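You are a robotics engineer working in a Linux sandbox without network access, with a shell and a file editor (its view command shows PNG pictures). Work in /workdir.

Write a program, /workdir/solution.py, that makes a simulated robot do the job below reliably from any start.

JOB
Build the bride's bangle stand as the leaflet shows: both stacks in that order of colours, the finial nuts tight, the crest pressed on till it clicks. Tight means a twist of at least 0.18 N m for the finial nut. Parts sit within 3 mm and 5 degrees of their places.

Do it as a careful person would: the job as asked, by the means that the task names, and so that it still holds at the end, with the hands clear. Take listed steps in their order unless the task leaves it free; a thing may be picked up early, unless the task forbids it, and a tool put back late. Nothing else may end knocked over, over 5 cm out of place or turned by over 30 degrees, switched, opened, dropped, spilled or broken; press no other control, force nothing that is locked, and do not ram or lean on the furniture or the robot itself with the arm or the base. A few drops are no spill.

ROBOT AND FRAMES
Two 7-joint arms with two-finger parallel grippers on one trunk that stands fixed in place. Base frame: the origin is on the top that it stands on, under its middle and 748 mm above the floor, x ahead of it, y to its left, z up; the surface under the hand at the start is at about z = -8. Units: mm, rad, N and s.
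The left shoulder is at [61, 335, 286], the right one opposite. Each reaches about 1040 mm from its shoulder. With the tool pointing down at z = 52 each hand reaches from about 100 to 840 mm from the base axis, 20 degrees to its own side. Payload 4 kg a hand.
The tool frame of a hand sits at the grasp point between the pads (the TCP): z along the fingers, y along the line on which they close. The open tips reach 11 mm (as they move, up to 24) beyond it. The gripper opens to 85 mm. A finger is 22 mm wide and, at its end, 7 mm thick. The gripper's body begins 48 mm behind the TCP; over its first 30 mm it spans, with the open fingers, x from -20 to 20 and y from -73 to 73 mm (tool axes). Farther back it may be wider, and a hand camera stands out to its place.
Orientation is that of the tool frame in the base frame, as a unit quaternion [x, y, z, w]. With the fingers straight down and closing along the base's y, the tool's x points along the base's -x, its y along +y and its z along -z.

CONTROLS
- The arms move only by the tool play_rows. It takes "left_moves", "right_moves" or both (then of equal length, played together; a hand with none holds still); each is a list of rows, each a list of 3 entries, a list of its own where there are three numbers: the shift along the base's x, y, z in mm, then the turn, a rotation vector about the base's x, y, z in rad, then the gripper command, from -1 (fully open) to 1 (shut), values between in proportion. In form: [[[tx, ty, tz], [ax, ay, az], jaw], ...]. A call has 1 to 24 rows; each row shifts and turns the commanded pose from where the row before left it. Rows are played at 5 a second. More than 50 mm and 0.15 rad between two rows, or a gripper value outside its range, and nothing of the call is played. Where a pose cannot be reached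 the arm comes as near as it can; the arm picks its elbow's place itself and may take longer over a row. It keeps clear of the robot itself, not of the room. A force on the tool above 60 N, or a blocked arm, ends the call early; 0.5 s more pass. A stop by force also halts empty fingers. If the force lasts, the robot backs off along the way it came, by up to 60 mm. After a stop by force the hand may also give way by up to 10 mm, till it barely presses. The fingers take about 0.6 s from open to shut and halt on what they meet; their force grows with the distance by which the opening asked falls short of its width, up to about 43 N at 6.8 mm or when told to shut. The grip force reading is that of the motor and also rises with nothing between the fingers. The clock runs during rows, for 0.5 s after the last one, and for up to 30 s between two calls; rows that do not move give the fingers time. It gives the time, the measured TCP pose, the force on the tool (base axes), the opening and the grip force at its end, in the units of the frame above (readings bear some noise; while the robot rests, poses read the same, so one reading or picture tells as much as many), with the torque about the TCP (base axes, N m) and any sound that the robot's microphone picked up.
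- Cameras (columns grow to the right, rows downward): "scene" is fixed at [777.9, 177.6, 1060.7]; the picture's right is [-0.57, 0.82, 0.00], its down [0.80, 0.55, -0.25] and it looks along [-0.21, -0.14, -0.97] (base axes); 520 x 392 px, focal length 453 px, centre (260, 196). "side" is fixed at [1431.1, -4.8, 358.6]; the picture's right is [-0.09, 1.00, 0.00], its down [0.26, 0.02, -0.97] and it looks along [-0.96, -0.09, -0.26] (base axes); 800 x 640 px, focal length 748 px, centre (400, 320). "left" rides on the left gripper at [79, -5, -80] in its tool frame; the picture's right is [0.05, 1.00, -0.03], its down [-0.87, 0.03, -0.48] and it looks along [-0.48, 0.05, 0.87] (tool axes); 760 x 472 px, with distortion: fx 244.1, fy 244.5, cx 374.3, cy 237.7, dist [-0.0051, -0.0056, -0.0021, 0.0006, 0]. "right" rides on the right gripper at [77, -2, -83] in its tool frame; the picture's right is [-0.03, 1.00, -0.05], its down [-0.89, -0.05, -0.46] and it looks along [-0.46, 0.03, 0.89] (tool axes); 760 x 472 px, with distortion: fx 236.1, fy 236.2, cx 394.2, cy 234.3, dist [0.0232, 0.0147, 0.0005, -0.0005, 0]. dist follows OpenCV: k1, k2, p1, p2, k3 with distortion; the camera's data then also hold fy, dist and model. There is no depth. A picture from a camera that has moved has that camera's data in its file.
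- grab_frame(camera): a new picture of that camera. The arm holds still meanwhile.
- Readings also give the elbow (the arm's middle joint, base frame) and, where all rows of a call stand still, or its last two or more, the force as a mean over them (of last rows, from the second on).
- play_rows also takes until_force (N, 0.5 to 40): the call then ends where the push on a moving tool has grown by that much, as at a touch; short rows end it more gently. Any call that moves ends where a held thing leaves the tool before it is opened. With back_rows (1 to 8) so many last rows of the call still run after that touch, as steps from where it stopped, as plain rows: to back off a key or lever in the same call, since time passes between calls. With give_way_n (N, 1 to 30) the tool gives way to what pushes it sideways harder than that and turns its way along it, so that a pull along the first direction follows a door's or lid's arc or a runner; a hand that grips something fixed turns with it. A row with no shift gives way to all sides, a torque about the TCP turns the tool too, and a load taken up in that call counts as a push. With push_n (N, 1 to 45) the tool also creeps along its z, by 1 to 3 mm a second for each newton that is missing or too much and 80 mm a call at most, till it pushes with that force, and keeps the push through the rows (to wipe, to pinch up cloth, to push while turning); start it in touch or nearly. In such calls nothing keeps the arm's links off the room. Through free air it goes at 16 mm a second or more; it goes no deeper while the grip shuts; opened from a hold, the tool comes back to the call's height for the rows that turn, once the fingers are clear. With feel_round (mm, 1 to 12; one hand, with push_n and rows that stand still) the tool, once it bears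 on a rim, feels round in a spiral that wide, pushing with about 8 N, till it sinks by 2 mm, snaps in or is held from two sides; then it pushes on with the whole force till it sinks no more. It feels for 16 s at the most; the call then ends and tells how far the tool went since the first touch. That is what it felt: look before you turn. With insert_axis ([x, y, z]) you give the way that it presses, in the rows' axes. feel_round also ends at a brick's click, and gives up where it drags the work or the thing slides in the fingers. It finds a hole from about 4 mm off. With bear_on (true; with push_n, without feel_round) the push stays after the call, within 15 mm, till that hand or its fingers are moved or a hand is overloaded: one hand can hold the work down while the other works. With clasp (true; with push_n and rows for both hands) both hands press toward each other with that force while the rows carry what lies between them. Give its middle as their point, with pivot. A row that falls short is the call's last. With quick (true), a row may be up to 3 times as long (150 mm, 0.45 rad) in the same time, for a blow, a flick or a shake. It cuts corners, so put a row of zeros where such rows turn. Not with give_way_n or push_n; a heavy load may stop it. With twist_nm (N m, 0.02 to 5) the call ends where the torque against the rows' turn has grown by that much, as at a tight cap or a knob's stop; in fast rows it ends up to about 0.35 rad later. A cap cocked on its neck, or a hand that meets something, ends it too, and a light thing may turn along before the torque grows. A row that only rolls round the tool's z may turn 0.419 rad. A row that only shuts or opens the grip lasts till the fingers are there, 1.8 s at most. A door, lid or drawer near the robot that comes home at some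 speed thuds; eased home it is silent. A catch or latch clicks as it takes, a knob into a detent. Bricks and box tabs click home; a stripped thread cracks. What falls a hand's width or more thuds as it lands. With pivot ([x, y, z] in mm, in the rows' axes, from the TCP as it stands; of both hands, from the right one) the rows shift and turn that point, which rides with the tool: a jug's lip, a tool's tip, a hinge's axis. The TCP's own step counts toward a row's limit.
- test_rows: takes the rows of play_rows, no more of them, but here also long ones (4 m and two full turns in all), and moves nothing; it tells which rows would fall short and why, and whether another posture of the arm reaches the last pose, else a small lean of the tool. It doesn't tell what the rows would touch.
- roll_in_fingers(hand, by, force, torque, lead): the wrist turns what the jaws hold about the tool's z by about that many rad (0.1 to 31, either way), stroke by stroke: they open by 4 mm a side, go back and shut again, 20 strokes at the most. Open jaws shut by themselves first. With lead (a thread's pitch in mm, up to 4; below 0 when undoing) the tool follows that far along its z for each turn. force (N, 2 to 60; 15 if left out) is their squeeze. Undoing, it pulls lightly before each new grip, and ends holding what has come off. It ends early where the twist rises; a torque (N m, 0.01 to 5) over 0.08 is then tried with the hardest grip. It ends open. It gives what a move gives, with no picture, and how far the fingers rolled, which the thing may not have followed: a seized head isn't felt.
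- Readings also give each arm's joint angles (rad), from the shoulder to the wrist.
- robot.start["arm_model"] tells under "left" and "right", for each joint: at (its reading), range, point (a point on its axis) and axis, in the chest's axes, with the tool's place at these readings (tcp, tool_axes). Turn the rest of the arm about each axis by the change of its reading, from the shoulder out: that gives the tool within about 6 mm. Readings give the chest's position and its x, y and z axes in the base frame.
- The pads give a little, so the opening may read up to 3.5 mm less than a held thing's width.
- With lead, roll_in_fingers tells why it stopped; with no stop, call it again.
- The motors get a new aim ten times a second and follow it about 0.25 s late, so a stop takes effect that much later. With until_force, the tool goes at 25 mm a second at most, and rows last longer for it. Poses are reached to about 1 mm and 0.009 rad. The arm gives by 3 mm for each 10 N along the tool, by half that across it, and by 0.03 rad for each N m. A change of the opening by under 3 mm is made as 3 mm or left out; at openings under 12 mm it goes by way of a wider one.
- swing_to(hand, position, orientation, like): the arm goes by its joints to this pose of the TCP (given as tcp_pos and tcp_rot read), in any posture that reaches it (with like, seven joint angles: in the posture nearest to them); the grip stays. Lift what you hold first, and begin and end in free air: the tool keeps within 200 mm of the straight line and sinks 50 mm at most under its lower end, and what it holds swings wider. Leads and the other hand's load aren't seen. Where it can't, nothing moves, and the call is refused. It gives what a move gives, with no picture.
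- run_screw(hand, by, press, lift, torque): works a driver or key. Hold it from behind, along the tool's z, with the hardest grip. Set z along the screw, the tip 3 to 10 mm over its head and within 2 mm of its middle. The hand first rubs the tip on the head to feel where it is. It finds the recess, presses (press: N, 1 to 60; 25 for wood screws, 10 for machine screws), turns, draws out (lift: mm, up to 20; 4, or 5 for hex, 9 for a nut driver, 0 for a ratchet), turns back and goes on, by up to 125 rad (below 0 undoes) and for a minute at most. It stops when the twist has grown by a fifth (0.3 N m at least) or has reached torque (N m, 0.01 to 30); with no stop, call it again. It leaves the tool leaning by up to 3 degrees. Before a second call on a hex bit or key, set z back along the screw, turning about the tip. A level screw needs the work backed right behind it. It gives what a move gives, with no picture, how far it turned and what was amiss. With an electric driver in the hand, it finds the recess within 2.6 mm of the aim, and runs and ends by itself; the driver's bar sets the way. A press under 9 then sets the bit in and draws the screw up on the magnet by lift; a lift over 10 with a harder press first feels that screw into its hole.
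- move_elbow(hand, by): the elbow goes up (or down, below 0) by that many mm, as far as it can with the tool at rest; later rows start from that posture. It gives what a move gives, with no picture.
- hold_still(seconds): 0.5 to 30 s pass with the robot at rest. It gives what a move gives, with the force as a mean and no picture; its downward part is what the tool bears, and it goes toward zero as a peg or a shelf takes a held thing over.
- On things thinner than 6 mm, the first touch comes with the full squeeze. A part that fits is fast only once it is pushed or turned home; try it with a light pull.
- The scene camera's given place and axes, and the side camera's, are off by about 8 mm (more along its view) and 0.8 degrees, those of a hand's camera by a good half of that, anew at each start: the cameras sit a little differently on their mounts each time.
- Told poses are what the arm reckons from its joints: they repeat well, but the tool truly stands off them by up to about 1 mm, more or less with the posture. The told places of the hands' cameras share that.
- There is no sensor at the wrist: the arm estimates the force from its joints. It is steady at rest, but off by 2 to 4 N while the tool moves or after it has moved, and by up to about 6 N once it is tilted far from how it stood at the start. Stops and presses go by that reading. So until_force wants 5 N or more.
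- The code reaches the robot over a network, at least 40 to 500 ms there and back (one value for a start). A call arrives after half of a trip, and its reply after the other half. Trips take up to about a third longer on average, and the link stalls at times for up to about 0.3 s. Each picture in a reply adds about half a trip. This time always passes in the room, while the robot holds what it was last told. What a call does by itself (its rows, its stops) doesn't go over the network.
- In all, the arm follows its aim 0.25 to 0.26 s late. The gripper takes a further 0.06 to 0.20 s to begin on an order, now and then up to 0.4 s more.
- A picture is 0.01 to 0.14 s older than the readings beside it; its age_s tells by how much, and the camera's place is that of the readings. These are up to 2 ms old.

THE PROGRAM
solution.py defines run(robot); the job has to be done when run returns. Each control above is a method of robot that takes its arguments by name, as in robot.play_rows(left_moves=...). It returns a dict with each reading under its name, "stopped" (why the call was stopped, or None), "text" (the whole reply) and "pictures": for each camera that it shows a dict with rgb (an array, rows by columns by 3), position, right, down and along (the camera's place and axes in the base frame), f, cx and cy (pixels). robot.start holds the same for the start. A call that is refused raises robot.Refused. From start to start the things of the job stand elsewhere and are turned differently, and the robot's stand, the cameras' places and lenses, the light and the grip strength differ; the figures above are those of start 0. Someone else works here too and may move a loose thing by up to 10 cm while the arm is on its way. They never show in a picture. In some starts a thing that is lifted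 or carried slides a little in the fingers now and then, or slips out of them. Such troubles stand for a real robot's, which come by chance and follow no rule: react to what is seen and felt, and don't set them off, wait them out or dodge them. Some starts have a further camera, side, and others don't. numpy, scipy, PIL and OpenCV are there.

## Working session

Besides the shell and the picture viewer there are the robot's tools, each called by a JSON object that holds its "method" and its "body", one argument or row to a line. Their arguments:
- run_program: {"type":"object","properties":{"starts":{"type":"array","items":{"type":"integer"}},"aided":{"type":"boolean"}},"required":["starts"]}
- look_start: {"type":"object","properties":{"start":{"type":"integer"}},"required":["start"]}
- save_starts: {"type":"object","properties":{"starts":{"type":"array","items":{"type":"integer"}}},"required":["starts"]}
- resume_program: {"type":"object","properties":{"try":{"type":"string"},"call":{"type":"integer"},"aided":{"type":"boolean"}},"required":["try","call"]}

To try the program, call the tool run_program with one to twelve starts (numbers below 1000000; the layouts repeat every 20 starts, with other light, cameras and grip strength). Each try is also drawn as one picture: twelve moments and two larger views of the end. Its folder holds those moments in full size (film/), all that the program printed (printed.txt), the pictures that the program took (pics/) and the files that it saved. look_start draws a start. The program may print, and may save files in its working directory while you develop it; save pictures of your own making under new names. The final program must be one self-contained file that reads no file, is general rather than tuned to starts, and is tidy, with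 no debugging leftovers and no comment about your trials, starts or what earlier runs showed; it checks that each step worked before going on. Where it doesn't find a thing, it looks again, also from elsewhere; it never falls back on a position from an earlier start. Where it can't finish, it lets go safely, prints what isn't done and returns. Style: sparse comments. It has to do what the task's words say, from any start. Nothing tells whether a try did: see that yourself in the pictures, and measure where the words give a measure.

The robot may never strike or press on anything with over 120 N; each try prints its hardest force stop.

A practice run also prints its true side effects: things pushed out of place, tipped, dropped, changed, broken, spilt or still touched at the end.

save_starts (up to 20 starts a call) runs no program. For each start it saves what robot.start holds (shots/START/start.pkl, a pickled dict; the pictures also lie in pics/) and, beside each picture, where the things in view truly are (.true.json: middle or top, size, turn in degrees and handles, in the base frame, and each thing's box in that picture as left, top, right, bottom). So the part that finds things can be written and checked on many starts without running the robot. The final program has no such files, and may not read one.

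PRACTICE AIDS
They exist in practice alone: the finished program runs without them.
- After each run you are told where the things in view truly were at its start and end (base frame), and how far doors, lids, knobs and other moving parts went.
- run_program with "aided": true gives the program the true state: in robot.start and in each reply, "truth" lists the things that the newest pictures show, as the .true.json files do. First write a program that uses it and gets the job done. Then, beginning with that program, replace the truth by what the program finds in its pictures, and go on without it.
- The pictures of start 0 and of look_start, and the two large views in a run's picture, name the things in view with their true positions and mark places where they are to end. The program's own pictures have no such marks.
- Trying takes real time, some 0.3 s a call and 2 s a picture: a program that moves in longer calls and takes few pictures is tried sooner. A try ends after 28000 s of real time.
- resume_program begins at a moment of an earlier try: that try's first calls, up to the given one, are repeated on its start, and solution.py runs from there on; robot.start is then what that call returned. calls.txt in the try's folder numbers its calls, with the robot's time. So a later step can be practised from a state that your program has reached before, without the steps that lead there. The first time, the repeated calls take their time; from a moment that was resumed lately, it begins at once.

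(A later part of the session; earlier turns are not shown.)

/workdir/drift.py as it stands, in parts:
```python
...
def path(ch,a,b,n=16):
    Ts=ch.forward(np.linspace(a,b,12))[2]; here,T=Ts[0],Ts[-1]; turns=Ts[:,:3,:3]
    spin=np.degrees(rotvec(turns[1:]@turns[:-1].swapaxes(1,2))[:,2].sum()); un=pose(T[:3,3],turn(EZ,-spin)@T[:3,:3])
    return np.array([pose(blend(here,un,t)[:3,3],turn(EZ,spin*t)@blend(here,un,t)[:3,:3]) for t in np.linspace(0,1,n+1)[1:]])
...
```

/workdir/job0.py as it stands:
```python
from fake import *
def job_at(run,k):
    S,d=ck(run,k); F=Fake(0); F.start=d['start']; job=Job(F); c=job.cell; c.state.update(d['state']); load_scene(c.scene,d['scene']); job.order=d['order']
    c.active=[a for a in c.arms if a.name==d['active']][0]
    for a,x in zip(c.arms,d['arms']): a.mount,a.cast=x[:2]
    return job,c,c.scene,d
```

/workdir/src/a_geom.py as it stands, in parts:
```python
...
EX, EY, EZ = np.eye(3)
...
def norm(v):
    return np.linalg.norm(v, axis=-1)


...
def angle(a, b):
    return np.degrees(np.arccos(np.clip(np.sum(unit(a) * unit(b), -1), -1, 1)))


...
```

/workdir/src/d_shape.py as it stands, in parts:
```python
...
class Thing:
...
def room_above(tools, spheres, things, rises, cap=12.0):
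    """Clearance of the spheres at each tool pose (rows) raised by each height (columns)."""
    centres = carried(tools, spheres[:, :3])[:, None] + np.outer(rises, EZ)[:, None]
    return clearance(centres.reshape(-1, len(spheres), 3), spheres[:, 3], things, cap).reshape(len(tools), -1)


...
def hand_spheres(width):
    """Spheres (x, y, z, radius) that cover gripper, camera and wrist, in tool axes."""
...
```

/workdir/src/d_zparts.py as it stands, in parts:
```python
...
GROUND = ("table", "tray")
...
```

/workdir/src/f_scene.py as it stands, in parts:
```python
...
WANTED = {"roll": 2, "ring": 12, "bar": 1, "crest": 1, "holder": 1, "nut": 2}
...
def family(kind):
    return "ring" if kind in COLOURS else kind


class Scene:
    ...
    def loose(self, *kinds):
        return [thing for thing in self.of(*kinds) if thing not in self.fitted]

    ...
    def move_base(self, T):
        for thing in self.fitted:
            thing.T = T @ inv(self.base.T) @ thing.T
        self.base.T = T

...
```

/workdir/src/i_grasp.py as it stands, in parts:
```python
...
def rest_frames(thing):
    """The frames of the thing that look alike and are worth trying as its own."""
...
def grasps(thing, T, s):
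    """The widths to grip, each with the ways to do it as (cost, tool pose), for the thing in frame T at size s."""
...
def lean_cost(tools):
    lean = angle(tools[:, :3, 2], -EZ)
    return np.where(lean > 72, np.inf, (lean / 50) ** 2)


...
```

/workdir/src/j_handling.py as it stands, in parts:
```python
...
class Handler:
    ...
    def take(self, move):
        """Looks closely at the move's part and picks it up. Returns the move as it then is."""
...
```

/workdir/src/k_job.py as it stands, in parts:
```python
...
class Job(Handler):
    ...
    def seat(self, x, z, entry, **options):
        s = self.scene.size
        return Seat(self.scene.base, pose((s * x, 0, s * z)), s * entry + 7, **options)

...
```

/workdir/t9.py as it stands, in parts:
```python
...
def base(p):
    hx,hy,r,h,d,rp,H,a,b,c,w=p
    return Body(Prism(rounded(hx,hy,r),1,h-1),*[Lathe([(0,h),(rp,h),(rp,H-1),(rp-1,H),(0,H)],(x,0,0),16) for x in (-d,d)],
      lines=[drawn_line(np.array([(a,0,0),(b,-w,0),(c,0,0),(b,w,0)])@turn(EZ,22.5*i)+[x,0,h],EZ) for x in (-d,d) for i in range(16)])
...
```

View /workdir/v/a.png

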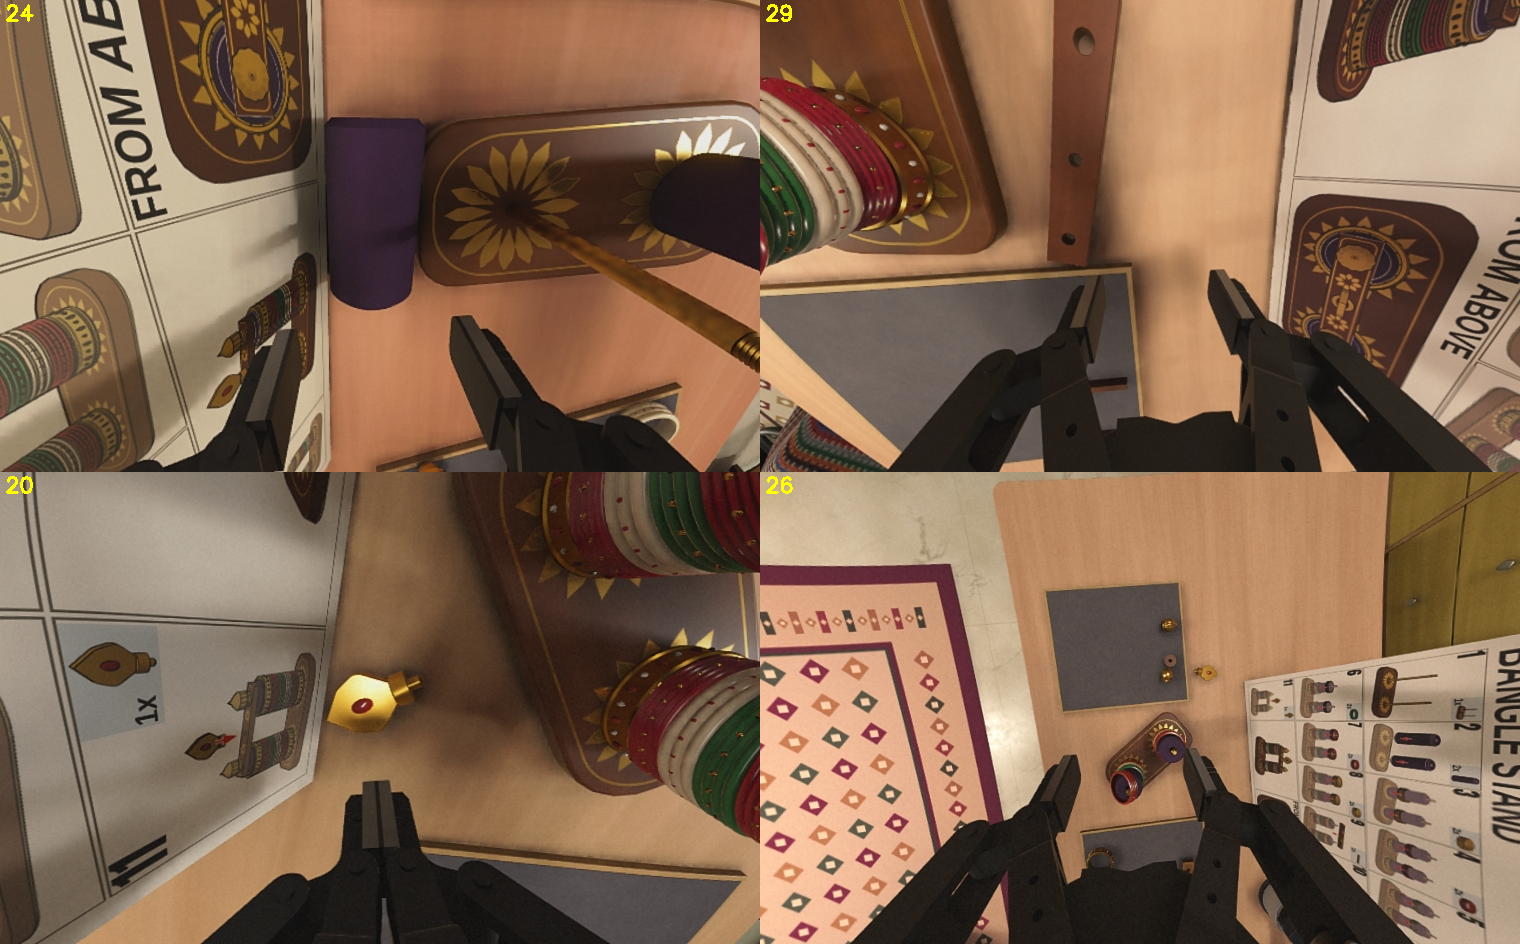

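```bash
cd /workdir && cat src/g_arm.py src/a_zdev.py; cat fake.py
```

```text
# ---------------------------------------------------------------- arms

LINK_RADII = np.array([68.0] * 3 + [55.0] * 10)
JOINT_EFFORT = np.array([1.0, 1.0, 1.0, 1.0, 0.7, 0.7, 0.45])
STILL = (np.zeros(3), np.zeros(3))


def upper_hull(xs, ys):
    hull = []
    for x, y in zip(xs, ys):
        while len(hull) > 1 and np.interp(hull[-1][0], (hull[-2][0], x), (hull[-2][1], y)) > hull[-1][1] - 1:
            hull.pop()
        hull.append((x, y))
    return hull


class Arm:
    """One arm with its gripper and camera."""

    def __init__(self, cell, name):
        self.cell, self.name = cell, name
        start = cell.robot.start
        chest = pose(start["chest position"], np.transpose(start["chest axes"]))
        self.chain = Chain(start["arm_model"][name], chest)
        self.side = np.sign(self.chain.shoulder[1])
        self.camera = inv(self.T) @ View(start["pictures"][name]).told
        self.mount, self.cast = np.eye(4), 0.0
        self.opening = 85.0
        self.load, self.hold = None, None

    def reading(self, what):
        return np.array(self.cell.state[f"{self.name}_{what}"], float)

    @property
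    def T(self):
        return pose(self.reading("tcp_pos"), Rotation.from_quat(self.reading("tcp_rot")).as_matrix())

    @property
    def q(self):
        return self.reading("joint angles")

    @property
    def width(self):
        return float(self.reading("width"))

    @property
    def eye(self):
        """The camera's place in tool axes."""
        return (self.camera @ self.mount)[:3, 3]

    @property
    def other(self):
        return next(arm for arm in self.cell.arms if arm is not self)

    def spheres(self):
        spheres = hand_spheres(self.width)
        if self.load:
            spheres = np.vstack([spheres, np.insert(apply(self.hold, self.load.body.skin), 3, 2.0, 1)])
        return spheres

    def links(self, q):
        points = self.chain.forward(q)[0]
        return np.concatenate([np.linspace(points[:, 1], points[:, 3], 9, axis=1)[:, 1:],
                               np.linspace(points[:, 3], points[:, 5], 6, axis=1)[:, 1:]], 1)

    def room(self, centres, radii, things, cap=30.0):
        """Clearance of sets of spheres. The other arm counts once it is parked, as it will be before this one moves."""
        room, other = clearance(centres, radii, things, cap), self.other
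        if other is self.cell.active:
            return room
        theirs = np.vstack([other.links(other.q[None])[0], apply(other.T, np.outer([-20, -100, -170, -240], EZ))])
        apart = norm(centres[:, :, None] - theirs) - radii[:, None] - np.append(LINK_RADII, [85, 110, 90, 55])
        return np.minimum(room, apart.min((1, 2)) - 10)

    def link_room(self, q, things, cap=30.0):
        large = [thing for thing in things if thing.kind in ("leaflet", "robot", "table", "base", "roll")
                 and norm((thing.p - self.chain.shoulder)[:2]) > 10]
        links = self.links(q)
        by_shoulder = clearance(links[:, :3], LINK_RADII[:3], self.cell.scene.of("leaflet"), cap)
        return np.minimum(by_shoulder, self.room(links[:, 3:], LINK_RADII[3:], large, cap))

    def hand_room(self, q, things):
        spheres = self.spheres()
        return self.room(carried(self.chain.forward(q)[2], spheres[:, :3]), spheres[:, 3], things)

    def passable(self, qs, things, least):
        """Whether the hand keeps that much room through the postures, and links and joints keep theirs."""
        links, margin = self.link_room(qs, things), self.chain.margin(qs)
        return (margin.min() > min(margin[0] - 0.01, 0.06) and links.min() > min(links[0] - 2, max(links[0] - 10, 6), 12)
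                and self.hand_room(qs, things).min() > least)

    def best_postures(self, paths, things, travel=0.25, like=None):
        """For each path of tool poses, the cost (inf: out of reach) and the best posture at its first pose."""
        n, steps = paths.shape[:2]
        q = self.chain.postures(paths.reshape(-1, 4, 4)).reshape(n, steps, -1, 7)
        cost = self.chain.strain(q).max(1) + travel * norm((q[:, 0] - (self.q if like is None else like)) * JOINT_EFFORT)
        cost[self.chain.margin(q).min(1) < 0.09] = np.inf
        cost[abs(q - q[:, :1]).max((1, 3)) > 2.2] = np.inf
        cost[abs(q[..., 0]).max(1) > 2.6] = np.inf
        unchecked = np.isfinite(cost)
        while len(pending := np.flatnonzero(unchecked[np.arange(n), cost.argmin(1)])):
            choice = cost[pending].argmin(1)
            room = self.link_room(q[pending, :, choice].reshape(-1, 7), things, 36.0).reshape(-1, steps).min(1)
            cost[pending, choice] += np.where(room < 15, np.inf, (36 - room) / 10)
            unchecked[pending, choice] = False
        return cost.min(1), q[np.arange(n), 0, cost.argmin(1)]

    def rows(self, steps):
        jaw = 1 - self.opening / 42.5
        return {f"{self.name}_moves": [[shift.tolist(), spin.tolist(), jaw] for shift, spin in steps]}

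    def play(self, steps, **options):
        for first in range(0, len(steps), 24):
            reply = self.cell.call("play_rows", **self.rows(steps[first:first + 24]), **options)
            if reply["stopped"]:
                break
        return reply

    def line(self, T, step=40.0, spin=0.14, rest=0, **options):
        """Moves the tool straight to T."""
        here = self.T
        shift, w = T[:3, 3] - here[:3, 3], rotvec(T[:3, :3] @ here[:3, :3].T)
        n = int(max(norm(shift) / step, norm(w) / spin)) + 1
        return self.play([(shift / n, w / n)] * n + [STILL] * rest, **options)

    def move(self, T, within=3.0, **options):
        """Moves the tool straight to T and takes out what the joints' friction leaves."""
        reply = self.line(T, **options)
        for _ in range(4):
            if reply["stopped"] or norm((self.T - T)[:3, 3] * [1, 1, 0.4]) < within:
                break
            reply = self.line(T, step=15)
        self.check(reply, T)

    def rise(self, by, step=18.0):
        self.move(shifted(self.T, by * EZ), step=step)

    def set_jaws(self, opening):
        self.opening = float(np.clip(opening, 0, 85))
        return self.play([STILL])

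    def route(self, T, q, things, least_rise):
        """A clear way to posture q at T: the pose to rise to and the postures to swing through."""
        here, now = self.T, self.q
        q = self.chain.settle(q[None], T)[0]

        def raised(T, q):
            levels, floor = [(T, q)], min(self.hand_room(q[None], things)[0], 8) - 2
            inward = unit(np.append(T[:2, 3] - self.chain.shoulder[:2], 0)) * (1 if q[3] > 1.8 else -1)
            for rise in (40, 90, 150, 220, 300):
                for drift in (0.0, 0.3):
                    up = shifted(T, rise * (EZ + drift * inward))
                    way = np.array([blend(T, up, t) for t in np.linspace(0, 1, 9)])
                    qs = self.chain.settle(np.tile(q, (9, 1)), way)
                    if up[2, 3] < 470 and gap(self.chain.forward(qs)[2][-1], up)[0] < 1 and self.passable(qs, things, floor):
                        levels.append((up, qs[-1]))
                        break
            return [level for level in levels if level[0][2, 3] >= T[2, 3] + least_rise] or levels[-1:]

        def clear(a, b):
            qs = np.linspace(a, b, int(abs((b - a) * JOINT_EFFORT).max() / 0.035) + 3)
            tcp = self.chain.forward(qs)[2][:, :3, 3]
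            astray = norm(tcp[:, None] - np.linspace(tcp[0], tcp[-1], 20)).min(1).max()
            if astray > 185 or tcp[:, 2].min() < tcp[[0, -1], 2].min() - 40:
                return False
            return self.passable(qs, things, np.clip(self.hand_room(qs[[0, -1]], things).min() - 2, 12, 22))

        pairs = sorted(itertools.product(raised(here, now), raised(T, q)), key=lambda p: p[0][0][2, 3] + p[1][0][2, 3])
        for (up, a), (_, b) in pairs:
            if clear(a, b):
                return up, [b]
        for (up, a), (_, b) in pairs[::-1][:6]:
            for via in self.waypoints((a + b) / 2):
                if clear(a, via) and clear(via, b):
                    return up, [via, b]
        raise NoWay(f"no clear way for the {self.name} arm")

    def waypoints(self, like):
        spots = [pose((x, self.side * y, 400), turn(EZ, yaw) @ DOWN)
                 for x, y in ((480, 200), (380, 450), (420, 0)) for yaw in range(0, 360, 60)]
        q = self.chain.postures(np.array(spots), (0,)).reshape(-1, 7)
        q = q[self.chain.margin(q) > 0.1]
        return q[np.argsort(norm(q - like))[:8]]

    def glide(self, T, q, things):
        """Rows along a straight, low and clear way to T that needs no change of posture, or None."""
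        spheres, here, now = self.spheres(), self.T, self.q
        if abs(q - now)[:6].max() > 1.5:
            return None
        turns = self.chain.forward(np.linspace(now, q, 12))[2][:, :3, :3]
        spin = np.degrees(rotvec(turns[1:] @ turns[:-1].swapaxes(1, 2))[:, 2].sum())
        unspun = pose(T[:3, 3], turn(EZ, -spin) @ T[:3, :3])

        def at(t, z):
            between = blend(here, unspun, t)
            return pose((*between[:2, 3], z), turn(EZ, spin * t) @ between[:3, :3])

        ts = np.linspace(0, 1, int(norm((T - here)[:2, 3]) / 20 + gap(here, unspun)[1] / 5 + abs(spin) / 14) + 3)
        direct = np.interp(ts, (0, 1), (here[2, 3], T[2, 3]))
        centres = carried(np.array([at(t, 0) for t in ts]), spheres[:, :3])
        ends = clearance(centres[[0, -1]] + direct[[0, -1], None, None] * EZ, spheres[:, 3], things)
        margin = min(ends.min() - 1, 22) if len(ts) < 10 else 22
        need, blocked = direct.copy(), np.arange(len(ts))
        while len(blocked) and need.max() < 480:
            blocked = blocked[clearance(centres[blocked] + need[blocked, None, None] * EZ, spheres[:, 3], things) < margin]
            need[blocked] += 12
        corners = [(0.0, direct[0])] + upper_hull(ts, need) + [(1.0, direct[-1])]
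        way = [corners[0]]
        for a, b in zip(corners, corners[1:]):
            degrees = (b[0] - a[0]) * (abs(spin) + gap(here, unspun)[1])
            way += list(np.linspace(a, b, int(max(gap(at(*a), at(*b))[0] / 45, degrees / 8.4)) + 2)[1:]) * (a != b)
            way += [b] * int(b[0] in (0, 1) and b not in (corners[0], corners[-1]))
        poses = np.array([at(*point) for point in way])
        qs = self.chain.follow(now, poses)
        if (len(blocked) or norm((self.chain.forward(qs)[2] - poses)[:, :3, 3]).max() > 1 or abs(qs[-1] - q).max() > 1.1
                or abs(np.diff(qs, axis=0)).max(initial=0) > 0.5 or not self.passable(qs, things, min(ends.min() - 2, 14))):
            return None
        return [(b[:3, 3] - a[:3, 3], rotvec(b[:3, :3] @ a[:3, :3].T)) for a, b in zip(poses, poses[1:])] or [STILL]

    def travel(self, T, q=None):
        """Takes the tool to T by a way that is clear of everything known."""
        things = self.cell.obstacles()
        if q is None:
            cost, (q,) = self.best_postures(T[None, None], things, 0.6)
            if np.isinf(cost[0]):
                raise NoWay(f"the {self.name} arm does not reach its goal")
        steps = self.glide(T, q, things)
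        if steps and (len(steps) < 4 or "fall short" not in self.cell.robot.test_rows(**self.rows(steps[:24]))["text"]):
            reply = self.play(steps)
            log("   glide", len(steps), "dq", self.q - q, "miss", np.array(gap(self.T, T))) #DEV
            both = np.array([q, self.q])
            at_ease = np.diff(self.chain.strain(both)) < 0.7 and np.diff(self.link_room(both, things, 90.0)) > -8
            if reply["stopped"] or (max(gap(self.T, T)) < 4 and at_ease):
                self.check(reply, T)
                return
        for least_rise in (0, 80):
            with contextlib.suppress(Refusal):
                return self.swing(*self.route(T, q, things, least_rise), T)
        self.swing(*self.route(T, q, things, 200), T)

    def swing(self, up, postures, T):
        if gap(up, self.T)[0] > 1:
            self.move(up)
        for posture in postures:
            goal = self.chain.forward(posture[None])[2][0]
            self.check(self.cell.call("swing_to", hand=self.name, position=goal[:3, 3].tolist(), like=posture.tolist(),
                                      orientation=Rotation.from_matrix(goal[:3, :3]).as_quat().tolist()), goal)
            log("   swing dq", self.q - posture) #DEV
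        if gap(self.T, T)[0] > 3:
            self.move(T)

    def sights(self, step):
        """Lines of sight, in tool axes, that pass the fingers and the load."""
        view = View(self.cell.robot.start["pictures"][self.name])
        view.remount(inv(view.told) @ self.camera @ self.mount)
        view.hide(np.eye(4), self.opening)
        if self.load:
            view.cover(self.load.body, self.hold)
        rays = unit(grid(span(0.7, step), np.arange(-0.68, 0.2, 0.9 * step), [1])) @ view.T[:3, :3].T
        free = view.sample(view.project(view.eye + rays)[:, None] + 36 * circle(10)[:, :2])[1].all(1)
        return rays[free]

    def vantages(self, target, distance, eyes=(), toward=EZ, spread=(0, 32), turns=None):
        """Tool poses from which the camera sees the target: costs, poses and postures, best first.

        Its line of sight should differ from those of the eyes, and stand off `toward` by an angle within spread.
        """
        here, things = self.T, self.cell.obstacles()
        turns = turns or [here[:3, :3]] + [R for tilt in (-22, 0, 22, 45) for R in yaws(24, first=turn(EY, tilt) @ DOWN)]
        sights = self.sights(0.17 if len(turns) < 4 else 0.34)
        R, sight, far = map(np.array, zip(*itertools.product(turns, sights, (1.0, 1.25, 1.6, 2.1))))
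        back = -(R @ sight[..., None])[..., 0]
        poses = np.tile(np.eye(4), (len(R), 1, 1))
        poses[:, :3, :3], poses[:, :3, 3] = R, target + distance * far[:, None] * back - R @ self.eye
        slant = angle(back, toward)
        cost = 3 * (far - 1) + abs(slant - np.clip(slant, *spread)) / 8 + (1 + R[:, 2, 2]) * 2
        for eye in eyes:
            cost += 5 * np.maximum(1 - angle(back, eye - target) / 30, 0)
        effort = norm(poses[:, :3, 3] - here[:3, 3]) / 500 + 0.3 * norm(rotvec(R @ here[:3, :3].T))
        spheres, screens = self.spheres(), [t for t in self.cell.scene.screens() if t is not self.load and t.distance(target[None])[0] > 6]
        found = []
        for some in np.array_split(np.argsort(cost + effort), len(R) // 150 + 1):
            some = some[clearance(carried(poses[some], spheres[:, :3]), spheres[:, 3], things) > 20]
            lines = target + (distance * far[some, None] * back[some])[:, None] * np.linspace(0.1, 1, 14)[:, None]
            some = some[clearance(lines, 0.0, screens) > 0] if len(some) else some
            if len(some):
                strain, q = self.best_postures(poses[some, None], things, 0.6)
                found += [option for option in zip(cost[some] + strain, poses[some], q) if np.isfinite(option[0])]
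            if len(found) > 60:
                break
        return sorted(found, key=lambda option: option[0])

    def check(self, reply, T):
        distance, degrees = gap(self.T, T)
        if reply["stopped"]:
            raise Trouble(f"the {self.name} arm was stopped: {reply['stopped']}")
        if distance > 8 or degrees > 4:
            raise NoWay(f"the {self.name} arm fell short")

    def look(self):
        """A new view; it also tells how the load sits in the fingers."""
        picture = self.cell.robot.grab_frame(camera=self.name)["pictures"][self.name]
        view = View(picture, self.mount, self.cast)
        view.hide(self.T, self.width)
        if self.load:
            self.measure_hold(view)
            view.cover(self.load.body, self.load.T)
        keep_view(self, picture, view) #DEV
        return view

    def measure_hold(self, view):
        tool, load = self.T, self.load
        pad = apply(tool, (tip_reach(self.width) - 7) * EZ)
        steady, slid = (Thing(load.kind, load.body, tool @ self.hold) for _ in range(2))
        shows_tilt = load.kind != "nut"
        turns = [turn(tool[:3, 1], a) for a in span(24 * shows_tilt, 3)]
        shifts = grid(span(9, 0.75), span(0.75, 0.75), span(9, 1.5)) @ tool[:3, :3].T
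        search(slid, [view], turns, shifts, pivot=pad, doubt=0.008)
        for trial in steady, slid:
            axes = trial.T[:3, :3].T @ tool[:3, :3]
            lever = -apply(inv(trial.T), pad)
            freedom = [[*a, 0, 0, 0, 0] for a in axes.T] + [[*np.cross(a, lever) / 25, *a, 0] for a in axes.T]
            stiffness = (1.5, 0.3, 1.5, 6, 0.5, 6) if trial is steady else (0.3, 0.3, 0.3, 6, 0.2 if shows_tilt else 0.5, 6)
            fit(trial, [view], np.array(freedom), reaches=(4, 3, 2, 1.5), stiffness=stiffness)
        best = slid if slid.quality > steady.quality + 0.07 else steady
        log("   hold", load.kind, *[x for t in (steady, slid) for x in (t.quality, (t.middle - Thing("", load.body, tool @ self.hold).middle) @ tool[:3, :3], np.degrees(rotvec((inv(tool) @ t.T @ inv(self.hold))[:3, :3])))], "SLID" * (best is slid)) #DEV
        load.quality = best.quality
        if best.quality > 0.8 * LEAST_QUALITY[family(load.kind)]:
            self.hold = inv(tool) @ best.T
        load.T = tool @ self.hold


import pickle, time, os, traceback, resource #DEV
np.set_printoptions(precision=2, suppress=True, linewidth=200); cv2.setNumThreads(1) #DEV
_T0 = time.time(); _D = {'n': 0, 't': 0, 'f': None, 'calls': 0} #DEV
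def log(*a): #DEV
    print(f"[{_D['calls']} {_D['t']:.0f}s {time.time() - _T0:.0f}r]", *[round(float(x), 2) if isinstance(x, (float, np.floating)) else x for x in a], file=_D['f'], flush=True) #DEV
def keep_view(arm, picture, view): #DEV
    view.n = _D['calls'] #DEV
    with open('views.pkl', 'ab') as f: pickle.dump(dict(n=view.n, hand=arm.name, mount=arm.mount, cast=arm.cast, T=arm.T, width=arm.width, q=arm.q, hold=arm.hold, load=arm.load and arm.load.kind, things=[(t.kind, t.T) for t in arm.cell.obstacles()], size=arm.cell.scene.size), f) #DEV
class Spy: #DEV
    def __init__(self, robot): self.r = robot; self.start = robot.start; self.Refused = robot.Refused; _D['f'] = open('log.txt', 'w'); self.g = open('replies.txt', 'w') #DEV
    def __getattr__(self, name): #DEV
        def f(**kw): #DEV
            _D['calls'] += 1; r = getattr(self.r, name)(**kw); _D['t'] = r.get('t', _D['t']) #DEV
            print('#', _D['calls'], name, {k: (len(v), np.sum([x[0] for x in v], 0), v[-1][2]) if k.endswith('moves') else v for k, v in kw.items() if k not in ('like', 'orientation')}, '\n', r['text'] if name != 'grab_frame' else '', file=self.g, flush=True) #DEV
            return r #DEV
        return f #DEV
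def dump_scene(S): return dict(size=S.size, top=S.top, wood=S.wood, rests=S.bar_rests, things=[(t.kind, t.T, t.body.bounds.high, t.berth, t.quality, t in S.fitted) for t in S.things]) #DEV
def load_scene(S, d): #DEV
    S.things = [t for t in S.things if t.kind in ('table', 'robot')]; S.resize(d['size']); S.top = d['top']; S.wood = d.get('wood'); S.bar_rests = d.get('rests'); S.fitted = [] #DEV
    for kind, T, high, berth, q, fitted in d['things']: #DEV
        if kind == 'table': S.table.T = T #DEV
        if kind in ('table', 'robot', 'rest'): continue #DEV
        body = S.kit[kind] if kind in S.kit else make_sheet(high[0] / 210) if kind == 'leaflet' else make_easel(S.leaflet, 0).body if kind == 'easel' else Body(Prism(rectangle(*high[:2]), 0, high[2])) #DEV
        t = Thing(kind, body, T, berth, q); S.things.append(t); S.fitted += [t] * fitted #DEV
        if kind in ('base', 'leaflet'): setattr(S, kind, t) #DEV
    return S #DEV
"""kinematic stand-in for checking planning code offline"""
from dev import *
from dev import _D
class Fake:
    class Refused(Exception): pass
    def __init__(s,n):
        s.start=start(n); s.s={k:v for k,v in s.start.items() if k!='pictures'}; s.s['stopped']=None; s.s['text']=''
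        chest=pose(s.start["chest position"], np.transpose(s.start["chest axes"]))
        s.ch={h:Chain(s.start['arm_model'][h],chest) for h in HANDS}
    def put(s,h,T,q):
        q=s.ch[h].settle(np.array([q]),T)[0]; s.s[h+'_joint angles']=q; s.s[h+'_tcp_pos']=T[:3,3]; s.s[h+'_tcp_rot']=Rotation.from_matrix(T[:3,:3]).as_quat()
    def play_rows(s,**k):
        for h in HANDS:
            for d,w,j in k.get(h+'_moves',[]):
                assert norm(np.array(d))<=50 and norm(np.array(w))<=.15,(d,w)
                s.put(h,pose(np.add(s.s[h+'_tcp_pos'],d),rotmat(w)@Rotation.from_quat(s.s[h+'_tcp_rot']).as_matrix()),s.s[h+'_joint angles']); s.s['t']+=.2; s.s[h+'_width']=42.5*(1-j)
        s.s['t']+=.8; return dict(s.s)
    def test_rows(s,**k): return {'text':'every row is in reach'}
    def swing_to(s,hand,position,orientation,like):
        s.s['t']+=1+abs(np.subtract(like,s.s[hand+'_joint angles'])).max()/.45; s.put(hand,pose(position,Rotation.from_quat(orientation).as_matrix()),like); return dict(s.s)
    def grab_frame(s,camera): return {'pictures':s.start['pictures'],'text':''}
```

```bash
cd /workdir && cat src/d_zparts.py; sed -n 95,207p src/d_shape.py
```

```text
# ---------------------------------------------------------------- the kit, at unit size (mm)

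GROUND = ("table", "tray")
COLOURS = ("gold", "red", "white", "green")
PAIRS = ("gold", "gold", "red", "red", "white", "green")
NAMES = {"roll": "velvet roll", "bar": "cross bar", "nut": "finial nut", "crest": "crest",
         **{colour: f"{colour} bangle" for colour in COLOURS}}
RING_HEIGHT = {"gold": 16.8, "red": 13.8, "white": 13.2, "green": 13.2}
RING_RADIUS, ROLL_RADIUS, ROLL_LENGTH = 28.7, 23.6, 94.2
PLATE_TOP, POST_OFFSET, POST_TOP = 19.6, 50.5, 132.6
BAR_HALF = np.array([69.5, 13.1, 4.7])
BAR_TOP = PLATE_TOP + ROLL_LENGTH + 2 * BAR_HALF[2]
NUT_RADIUS, NUT_BELLY, NUT_HEIGHT = 12.3, 14.0, 34.3
PIN_LENGTH, COLLAR_RADIUS, COLLAR_HEIGHT, CREST_HEIGHT = 8.4, 8.3, 8.4, 47.5
LEAF_HALF, LEAF_WIDEST = np.array([17.0, 2.5]), 22.5
HOLDER_HEIGHT = 9.4
TRAY_HALF, TRAY_HEIGHT = np.array([138.0, 120.0]), 8.0
LEAFLET_HALF, LEAFLET_SLOPE, LEAFLET_MIDDLE = np.array([210.0, 150.0]), 60.0, 135.0
LEAFLET_ICONS = [(28, 110), (109, 110), (190, 110), (-132, 22), (-52, 22), (28, 22)]


def rectangle(x, y, corner=0.0):
    a = np.linspace(0, np.pi / 2, 7 if corner else 1)
    quarter = np.column_stack([x - corner + corner * np.cos(a), y - corner + corner * np.sin(a)])
    return np.vstack([quarter, quarter[::-1] * [-1, 1], -quarter, quarter[::-1] * [1, -1]])


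def rosette(centre, petals, root, widest, half_width, tip):
    petal = np.array([(root, 0, 0), (widest, -half_width, 0), (tip, 0, 0), (widest, half_width, 0)])
    return [petal @ turn(EZ, 360 * i / petals) + centre for i in range(petals)]


def make_kit(s):
    """The parts' bodies at size s."""
    def lathe(profile, steps, x=0.0):
        return Lathe(s * np.array(profile), (s * x, 0, 0), steps)

    def tube(inner, outer, height, bevel_r, bevel_z):
        h = height / 2
        return lathe([(inner, -h), (outer - bevel_r, -h), (outer, bevel_z - h), (outer, h - bevel_z),
                      (outer - bevel_r, h), (inner, h)], 48)

    def drawn(lines, normal=EZ):
        return [drawn_line(s * line, normal) for line in lines]

    kit = {colour: Body(tube(25.1, RING_RADIUS, height, 0.8, 0.8)) for colour, height in RING_HEIGHT.items()}
    kit["roll"] = Body(tube(4.6, ROLL_RADIUS, ROLL_LENGTH, 5.0, 4.0))
    posts = (-POST_OFFSET, POST_OFFSET)
    post = [(0, PLATE_TOP), (3.65, PLATE_TOP), (3.65, POST_TOP - 1), (2.7, POST_TOP), (0, POST_TOP)]
    kit["base"] = Body(Prism(s * rectangle(102, 48.5, 39), s * 5, s * (PLATE_TOP - 1)),
                       *[lathe(post, 16, x) for x in posts],
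                       lines=drawn([p for x in posts for p in rosette((x, 0, PLATE_TOP), 16, 10.5, 27.5, 5.2, 39)]))
    x, y, z = BAR_HALF
    holes = [circle(16) * r + (at, 0, z) for at, r in ((-POST_OFFSET, 4.5), (0, 3.6), (POST_OFFSET, 4.5))]
    flowers = [p for at in posts for p in rosette((at / 2, 0, z), 8, 2.4, 6.4, 2.2, 9.6)]
    inlay = [np.insert(rectangle(x - inset, y - inset, 7 - inset), 2, z, 1) for inset in (1.5, 2.9)]
    kit["bar"] = Body(Prism(s * rectangle(x, y), -s * z, s * z),
                      lines=drawn(holes * 4 + flowers + inlay) + drawn([hole * [1, 1, -1] for hole in holes] * 2, -EZ))
    kit["nut"] = Body(lathe([(0, 10), (3.6, 10), (3.6, 0), (10.4, 0), (10.4, 2.8), (8.5, 4.8), (NUT_RADIUS, 9),
                             (NUT_RADIUS, 18.8), (2.3, 29.5), (0, NUT_HEIGHT)], 24))
    leaf = np.array([(6.5, COLLAR_HEIGHT), (LEAF_HALF[0], LEAF_WIDEST), (12.1, 36.3), (0, CREST_HEIGHT)])
    jewel = [line for side in (-1, 1) for line in
             drawn([circle(14)[:, [0, 2, 1]] * (3.5, 0, 6) + (0, 2.9 * side, 27.5)], side * EY)]
    kit["crest"] = Body(lathe([(0, -PIN_LENGTH), (1.6, -PIN_LENGTH), (2.9, 1.6 - PIN_LENGTH), (2.9, 0), (COLLAR_RADIUS, 0),
                               (COLLAR_RADIUS, COLLAR_HEIGHT), (0, COLLAR_HEIGHT)], 20),
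                        Prism(s * np.vstack([leaf, leaf[-2::-1] * [-1, 1]]), -LEAF_HALF[1] * s, LEAF_HALF[1] * s, turn(EX, 90)),
                        lines=jewel)
    kit["holder"] = Body(lathe([(3.4, 0), (12.3, 0), (12.3, HOLDER_HEIGHT), (3.4, HOLDER_HEIGHT)], 24))
    return kit


def make_sheet(s):
    """The leaflet's sheet with the lines between its panels."""
    lines = [[(-201, y, 0), (201, y, 0)] for y in (119.5, 32.3, -55.5, -143.3)]
    lines += [[(x, 119.5, 0), (x, -55.5, 0)] for x in np.linspace(-201, 201, 6)]
    return Body(Prism(s * rectangle(*LEAFLET_HALF), -1.5, 0),
                lines=[np.concatenate(edge_pieces(*s * np.array(line), EZ, EZ, True)) for line in lines])


def make_easel(leaflet, table):
    ground = frame(np.append(leaflet.p[:2], table), EZ, leaflet.T[:3, 0])
    strut = Prism([(-75, 0), (85, 0), (45, 200)], -175, 175, np.array([EY, EZ, EX]).T)
    return Thing("easel", Body(Box((-212, -80, 0), (212, 110, 6)), strut), ground, berth=2.0)


def make_fixtures(shoulders):
    """The camera mast and the arms' feet."""
    mast = Body(Lathe([(0, -20), (55, -20), (55, 10), (49, 10), (49, 90), (0, 90)]), Box((-45, -30, 75), (85, 30, 130)),
                Prism([(-35, 100), (22, 100), (-150, 900), (-215, 900)], -20, 20, turn(EX, 90)))
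    foot = Body(Box((-62, -62, -20), (62, 62, 6)), Lathe([(0, 0), (48, 0), (48, 200), (58, 250), (58, 345), (0, 345)]))
    return [Thing("robot", mast, pose(), 6.0)] + [Thing("robot", foot, pose((*at[:2], 0)), 8.0) for at in shoulders]


        height = np.maximum(self.levels[0] - p[:, 2], p[:, 2] - self.levels[1])
        return corner_distance(np.column_stack([polygon_distance(self.outline, p), height]))

    def corners(self):
        return np.concatenate(self.rims)

    def edges(self):
        low, high = self.rims
        up = self.R[:, 2]
        faces = unit(np.cross(low - np.roll(low, 1, 0), up))
        pieces = []
        for i, face in enumerate(faces):
            pieces += edge_pieces(low[i - 1], low[i], face, -up, True)
            pieces += edge_pieces(high[i - 1], high[i], face, up, True)
            pieces += edge_pieces(low[i - 1], high[i - 1], faces[i - 1], face, False)
        return np.concatenate(pieces)


class Body:
    """A union of solids, with lines drawn on them."""

    def __init__(self, *solids, lines=()):
        self.solids = solids
        self.bounds = Box(np.min([s.low for s in solids], 0), np.max([s.high for s in solids], 0))
        self.edges = np.concatenate([s.edges() for s in solids] + list(lines))
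        self.skin = self.edges[np.unique(np.round(self.edges[:, :3] / 9), axis=0, return_index=True)[1], :3]

    def distance(self, points, within):
        """Signed distance; only a lower bound beyond `within`."""
        d = self.bounds.distance(points)
        near = np.flatnonzero(d < within)
        d[near] = np.inf
        for solid in self.solids if len(near) else ():
            part = Box.distance(solid, points[near])
            close = part < within
            part[close] = solid.distance(points[near[close]])
            d[near] = np.minimum(d[near], part)
        return d


@dataclass(eq=False)
class Thing:
    kind: str
    body: Body
    T: np.ndarray
    berth: float = 0.0
    quality: float = 0.0

    @property
    def p(self):
        return self.T[:3, 3]

    @property
    def axis(self):
        return self.T[:3, 2]

    @property
    def middle(self):
        return apply(self.T, (self.body.bounds.low + self.body.bounds.high) / 2)

    @property
    def reach(self):
        return norm(self.body.bounds.high - self.body.bounds.low) / 2

    def distance(self, points, within=30.0):
        return self.body.distance((points - self.p) @ self.T[:3, :3], within)


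def clearance(centres, radii, things, cap=30.0):
    """The least room between each set of spheres (sets x spheres x 3) and the things, less their berth."""
    flat, flat_radii = centres.reshape(-1, 3), np.broadcast_to(radii, centres.shape[:2]).ravel()
    room = np.full(len(flat), cap)
    for thing in things:
        offset = flat - thing.middle
        near = np.flatnonzero(np.einsum("ij,ij->i", offset, offset) < (thing.reach + cap + flat_radii) ** 2)
        if len(near):
            room[near] = np.minimum(room[near], thing.distance(flat[near], cap + 25) - flat_radii[near] - thing.berth)
    return room.reshape(centres.shape[:2]).min(1)


def room_above(tools, spheres, things, rises, cap=12.0):
    """Clearance of the spheres at each tool pose (rows) raised by each height (columns)."""
    centres = carried(tools, spheres[:, :3])[:, None] + np.outer(rises, EZ)[:, None]
    return clearance(centres.reshape(-1, len(spheres), 3), spheres[:, 3], things, cap).reshape(len(tools), -1)


def carried(T, points):
    """Points of a frame at each of several poses."""
    return points @ T[:, :3, :3].swapaxes(1, 2) + T[:, None, :3, 3]


def tip_reach(width):
    """How far the finger tips stand beyond the TCP."""
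    return np.sqrt(57.5 ** 2 - (width / 2 - 5.5) ** 2) - 33.0


def hand_spheres(width):
    """Spheres (x, y, z, radius) that cover gripper, camera and wrist, in tool axes."""
    h, tip = width / 2, tip_reach(width)
    crank = np.radians(38.5 - 0.54 * width)
    knuckle = np.array([30.6 + 31.8 * np.cos(crank), -81 + 31.8 * np.sin(crank)])
    side = [(x, h + y, tip - 0.5, 0.5) for x in (-10.5, 0, 10.5) for y in (0.5, 6.5)]
    side += [(x, h + 3.5, tip - z, 3.5) for x in (-7.5, 0, 7.5) for z in (3.5, 10, 17, 25, 34)]
    side += [(x, h + 8.5, tip - z, 5.5) for x in (-2.5, 2.5) for z in (11, 19, 27, 35)]
    side += [(x, *yz, 11) for x in (-5, 5) for yz in np.linspace([h + 23, tip - 48], knuckle, 4)]
    side += [(x, *yz, 7.5) for x in (-13, 0, 13) for yz in np.linspace([h + 8, tip - 45], [13, -77], 5)[:4]]
    side += [(0, 12, -63, 16), (0, 26, -74, 16), (0, 14, -88, 23), (81, 11, -97, 24)]
    middle = [(55, 0, -108, 13)] + [(*25 * c[:2], -113, 15) for c in circle(8)]
    middle += [(0, 0, -z, 40) for z in (135, 165, 195, 225, 255)] + [(0, 0, -z, 50) for z in (285, 310)]
    middle += [(58 * np.cos(a), 58 * np.sin(a), -150, 22) for a in np.radians([-60, -36, -12, 12, 36, 60])]
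    return np.vstack([side, np.multiply(side, [1, -1, 1, 1]), middle])
```

```bash
cd /workdir && cp -r src bak/src4 && cat >> job0.py <<'E'
def recs(run):
    f=open(f'/workdir/runs/{run}/views.pkl','rb'); out=[]
    while True:
        try: out.append(pickle.load(f))
        except EOFError: return out
def job_view(run,n=1e9):
    """state at the last view up to call n"""
    k=max(int(os.path.basename(f).split('_')[1]) for f in glob.glob(f'/workdir/runs/{run}/ck_*.pkl') if int(f[:-4].split('_')[-1])<=n)
    job,c,S,d=job_at(run,k); r=[r for r in recs(run) if r['n']<=n][-1]
    S.move_base([T for k,T in r['things'] if k=='base'][0])
    S.things=[t for t in S.things if t not in S.loose(*WANTED)]
    for k,T in r['things']:
        if family(k) in WANTED and not any(t.kind==k and norm(t.p-T[:3,3])<4 for t in S.fitted): S.things.append(Thing(k,S.kit[k],T))
    return job,c,S
def show(m):
    if not m: return print(None)
    print(m.thing.kind,m.arm.name,'cost %.2f'%m.cost,'slack',m.opening-m.width,'take',m.take[:3,3],m.take[:3,1],'%.0f'%angle(m.take[:3,2],-EZ),'leave',m.leave[:3,3],'%.0f'%angle(m.leave[:3,2],-EZ),'topples',m.seat.topples)
E
cat > t28.py <<'E'
from job0 import *
for n,kind in ((29,'bar'),(20,'crest'),(24,'roll')):
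    job,c,S=job_view(f'016_start{n}'); thing=S.loose(kind)[0]; print('=====',n,thing.p,thing.axis,'base',S.base.p,'leaflet',S.leaflet.p,S.leaflet.axis)
    others=[o for o in S.things if o is not thing]
    for T in rest_frames(thing):
      for width,ways in grasps(thing,T,S.size):
        cost,tools=map(np.array,zip(*ways)); ok=np.isfinite(lean_cost(tools)); g=[o for o in others if o.kind in GROUND]
        ok2=ok&(room_above(tools,hand_spheres(max(width-2,0)),g,[0])[:,0]>0.1)
        print(' width %.0f'%width,len(tools),ok.sum(),ok2.sum())
        if not ok2.any(): continue
        sp=hand_spheres(width+5)
        rooms={}
        for o in others:
            if o.kind in GROUND: continue
            r=room_above(tools[ok2],sp,[o],(0,8,20,40)).min(1)
            if r.min()<0.6: print('   ',o.kind,'free',(r>0.6).sum(),'best %.1f'%r.max()); rooms[o]=r
        if rooms: print('    all', (np.min(list(rooms.values()),0)>0.6).sum())
E
python3 t28.py
```

```text
===== 29 [457.66  88.62   0.48] [-0.  0. -1.] base [446.82 -22.57  -5.34] leaflet [344.09 257.7  130.97] [ 0.47 -0.72  0.5 ]
 width 28 50 50 45
    easel free 35 best 12.0
    base free 38 best 12.0
    white free 44 best 12.0
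    green free 42 best 12.0
    red free 32 best 12.0
    gold free 32 best 12.0
    nut free 44 best 12.0
    all 22
===== 20 [ 411.57 -191.88    1.23] [-0.03 -0.99 -0.11] base [426.11 -89.76  -8.04] leaflet [ 227.36 -195.69  127.04] [0.53 0.68 0.5 ]
 width 34 300 280 114
    leaflet free 10 best 4.6
    easel free 12 best 1.7
    base free 76 best 12.0
    roll free 67 best 12.0
    roll free 104 best 12.0
    gold free 108 best 12.0
    red free 99 best 12.0
    red free 110 best 12.0
    white free 89 best 12.0
    white free 110 best 12.0
    green free 88 best 12.0
    green free 105 best 12.0
    red free 78 best 12.0
    red free 100 best 12.0
    gold free 67 best 12.0
    gold free 99 best 12.0
    bar free 67 best 12.0
    nut free 71 best 12.0
    nut free 94 best 12.0
    all 0
 width 17 4 4 4
    leaflet free 2 best 12.0
    easel free 0 best -3.9
    bar free 2 best 12.0
    all 0
===== 24 [316.94  43.62  16.67] [ 0.16  0.99 -0.  ] base [445.08  27.5   -8.35] leaflet [213.41  36.98 128.19] [ 0.85 -0.16  0.5 ]
 width 47 342 270 231
    leaflet free 0 best -2.1
    easel free 0 best -0.3
    base free 72 best 3.6
    all 0
 width 47 342 270 231
    leaflet free 0 best -2.5
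    easel free 0 best -0.5
    base free 76 best 3.2
    all 0
```

```bash
cd /workdir && grep -n "stray\|sought\|DROP\|wide" runs/016_start26/log.txt | tail -22 | cut -c1-150 | head -12; grep -n "stray\|sought\|DROP\|wide" runs/016_start23/log.txt | tail -8 | cut -c1-150; cat src/e_fit.py
```

```text
595:[726 958s 1267r]    wide search red
613:[755 982s 1301r]    stray red [505.59  14.56  99.2 ] [0.53 0.47 0.71] 0.65 0.05
614:[755 982s 1301r]    wide search red
640:[809 1045s 1373r]    stray red [505.85  15.71  97.75] [0.53 0.47 0.71] 0.73 0.07
642:[809 1045s 1373r]    wide search red
660:[839 1076s 1411r]    stray red [505.43  17.09  96.48] [0.53 0.47 0.71] 0.65 0.06
661:[839 1076s 1411r]    wide search red
687:[893 1142s 1484r]    stray red [506.37  15.86  97.96] [0.53 0.47 0.71] 0.73 0.08
689:[893 1142s 1484r]    wide search red
707:[921 1172s 1521r]    stray red [505.65  14.84  98.68] [0.53 0.47 0.71] 0.64 0.05
708:[921 1172s 1521r]    wide search red
734:[975 1241s 1598r]    stray red [506.45  14.42  98.08] [0.53 0.47 0.71] 0.72 0.08
261:[314 536s 631r] DROP gold [476.8, 162.5, 165.0]
271:[327 550s 645r]    stray gold [449.22 139.1   18.75] [0.84 0.48 0.26] 0.83 0.25
273:[327 550s 645r]    sought gold [475.32 161.66   0.43] not found
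484:[572 936s 1215r]    stray gold [452.98  76.42  -8.01] [-0.61  0.35  0.71] 0.77 0.2
494:[583 951s 1233r]    stray gold [448.08 139.38  26.59] [0.72 0.65 0.26] 0.8 0.22
496:[583 951s 1233r]    sought gold [579.    79.05   0.43] found
505:[588 959s 1243r]    stray gold [773.19 -81.18  82.89] [-0.42 -0.57  0.71] 0.57 0.07
506:[588 959s 1244r]    stray gold [756.83  19.65  71.36] [-0.29 -0.65  0.71] 0.56 0.07
# ---------------------------------------------------------------- fitting shapes to pictures

def structure(view):
    """Per pixel, the structure tensor (xx, xy, yy) of the log colours, in units of the grain."""
    image = cv2.GaussianBlur(cv2.log(view.rgb.astype(np.float32) + 25), (0, 0), 0.6)
    gx, gy = cv2.Scharr(image, -1, 1, 0, scale=1 / 32), cv2.Scharr(image, -1, 0, 1, scale=1 / 32)
    tensor = cv2.merge([cv2.transform(product, np.ones((1, 3))) for product in (gx * gx, gx * gy, gy * gy)])
    grain = np.sqrt(np.median(tensor[::3, ::3, ::2].sum(2)[view.open[::3, ::3] > 0]))
    return tensor / np.float32(0.02 + 1.2 * grain) ** 2


gradients = functools.lru_cache(maxsize=10)(structure)


def edge_strength(view, pixels, normals):
    """Contrast across the normals, the share of the gradient that lies along them, and what is in view."""
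    t, seen = view.sample(pixels, gradients(view))
    nx, ny = normals[..., 0], normals[..., 1]
    across = np.maximum(t[..., 0] * nx * nx + 2 * t[..., 1] * nx * ny + t[..., 2] * ny * ny, 0)
    return np.sqrt(across), across / (t[..., 0] + t[..., 2] + 1e-6), seen


def edge_evidence(strength, share):
    return strength ** 2 / (strength ** 2 + 1) * share ** 3


def hidden(points, eye, thing, skip=0.5):
    """Which points the thing hides from the eye."""
    local, eye = apply(inv(thing.T), points), apply(inv(thing.T), eye)
    rays = unit(eye - local) + 1e-9
    covered = np.zeros(len(points), bool)
    for solid in thing.body.solids:
        a, b = (solid.low - local) / rays, (solid.high - local) / rays
        enter = np.maximum(np.minimum(a, b).max(1), skip)
        leave = np.minimum(np.maximum(a, b).min(1), norm(eye - local))
        through = np.flatnonzero((enter < leave) & ~covered)
        t = enter[through]
        while len(through):
            d = solid.distance(local[through] + t[:, None] * rays[through])
            covered[through[d < -0.25]] = True
            t = t + np.maximum(d, 1.0 + 0.04 * (t - enter[through]))
            going = (d >= -0.25) & (t < leave[through])
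            through, t = through[going], t[going]
    return covered


def outline(thing, view, others=(), most=220):
    """The thing's edges as the view shows them: points and runs in the thing's frame, shares of the whole."""
    edges = thing.body.edges
    sight = unit(apply(inv(thing.T), view.eye) - edges[:, :3])
    a, b = np.sum(edges[:, 6:9] * sight, 1), np.sum(edges[:, 9:12] * sight, 1)
    drawn = ((a > 0) != (b > 0)) | ((np.minimum(a, b) > 0.12) & (edges[:, 12] > 0))
    edges = edges[drawn]
    points = apply(thing.T, edges[:, :3])
    run = np.cumsum(norm(np.cross(edges[:, 3:6], sight[drawn])) / norm(points - view.eye))
    chosen = np.unique(np.searchsorted(run, (np.arange(most) + 0.5) * run[-1] / most))
    length = np.maximum(np.diff(run, prepend=0)[chosen], run[-1] / most)
    edges, points = edges[chosen], points[chosen]
    shown = ~hidden(points, view.eye, thing)
    whole = length[shown].sum()
    shown &= view.sample(view.project(points)[None])[1][0]
    for other in others:
        if shown.any():
            shown[shown] = ~hidden(points[shown], view.eye, other, 3.0)
    return edges[shown, :3], unit(edges[shown, 3:6]), length[shown] / max(whole, 1e-6)


def on_picture(view, T, points, runs):
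    pixels = view.project(apply(T, points))
    along = unit(view.project(apply(T, points + 0.1 * runs)) - pixels)
    return pixels, along[:, ::-1] * [1, -1]


def in_the_way(thing, views, others):
    """Those of the others that may hide some of the thing."""
    sights = np.concatenate([np.linspace(thing.middle, view.eye, 16) for view in views])
    return [other for other in others if other is not thing and other.kind not in GROUND
            and other.distance(sights, 0).min() < 0.75 * thing.reach + 5]


def match(thing, views, shifts=np.zeros((1, 3)), others=(), most=90):
    """How well the pictures show the thing's outline (0 to 1) at each shift of its place."""
    total, weight = np.zeros(len(shifts)), 0.25
    for view in views:
        points, runs, lengths = outline(thing, view, others, most)
        if len(points):
            pixels, normals = on_picture(view, thing.T, points, runs)
            slopes = view.project(apply(thing.T, points) + np.eye(3)[:, None]) - pixels
            strength, share, seen = edge_strength(view, pixels + np.tensordot(shifts, slopes, 1), np.float32(normals))
            total += np.where(seen, edge_evidence(strength, share), 0.2) @ lengths
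            weight += lengths.sum()
    return total / weight


SIZED = np.eye(7)
FREE, ROUND, SHIFT, LEVEL = SIZED[:6], SIZED[:5], SIZED[:3], SIZED[[0, 1, 2, 5]]


def nudged(T, x):
    return T @ pose(x[:3], rotmat(x[3:6] / 25))


def find_edges(view, pixels, normals, reach):
    """Offset of the likeliest edge along each normal, and how sure it is."""
    steps = np.arange(-reach - 0.5, reach + 0.6, 0.5)
    strength, share, seen = edge_strength(view, pixels[:, None] + steps[:, None] * normals[:, None], normals[:, None])
    strength = ndimage.gaussian_filter1d(strength, 1.0, axis=1, mode="nearest")
    before, here, after = strength[:, :-2], strength[:, 1:-1], strength[:, 2:]
    evidence = (edge_evidence(strength, share) * seen)[:, 1:-1] * (here > before) * (here >= after)
    best = np.arange(len(pixels)), np.argmax(evidence * here ** 0.15 * np.exp(-0.8 * (steps[1:-1] / reach) ** 2), 1)
    fine = 0.25 * (after - before)[best] / np.maximum((2 * here - before - after)[best], 1e-6)
    return steps[1:-1][best[1]] + np.clip(fine, -0.25, 0.25), evidence[best]


def fit(thing, views, freedom=FREE, others=(), reaches=(4, 3, 2, 1.5, 1.5), stiffness=0.02):
    """Moves the thing till its edges lie on the pictures'. Returns the factor by which it should grow.

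    Each row of freedom is a way it may move: shift and turn in its own axes, and growth.
    """
    others = in_the_way(thing, views, others)
    moved, growth = np.zeros(len(freedom)), 1.0
    spring = np.diag(np.broadcast_to(stiffness, len(freedom)))
    for reach in reaches:
        slopes, offsets, weights = [], [], []
        for view in views:
            points, runs, lengths = outline(thing, view, others)
            if len(points) < 4:
                continue
            points = points * growth
            pixels, normals = on_picture(view, thing.T, points, runs)
            offset, evidence = find_edges(view, pixels, normals, reach)
            tried = np.array([apply(nudged(thing.T, x), points * (1 + x[6] / 50)) for x in 0.1 * freedom])
            slopes.append(10 * np.sum((view.project(tried) - pixels) * normals, -1).T)
            offsets.append(offset)
            weights.append(30 * evidence * lengths)
        if not slopes:
            break
        J, offset, weight = map(np.concatenate, (slopes, offsets, weights))
        x = np.zeros(len(freedom))
        for spread in np.geomspace(0.8 * reach, 0.3 * reach, 6):
            w = weight / (1 + ((offset - J @ x) / spread) ** 2) ** 1.5
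            x = np.linalg.solve((J.T * w) @ J + spring, (J.T * w) @ offset - spring @ moved)
        moved += x
        thing.T = nudged(thing.T, x @ freedom)
        growth = 1 + (moved @ freedom)[6] / 50
    thing.quality = match(thing, views, others=others, most=220)[0]
    return growth
```

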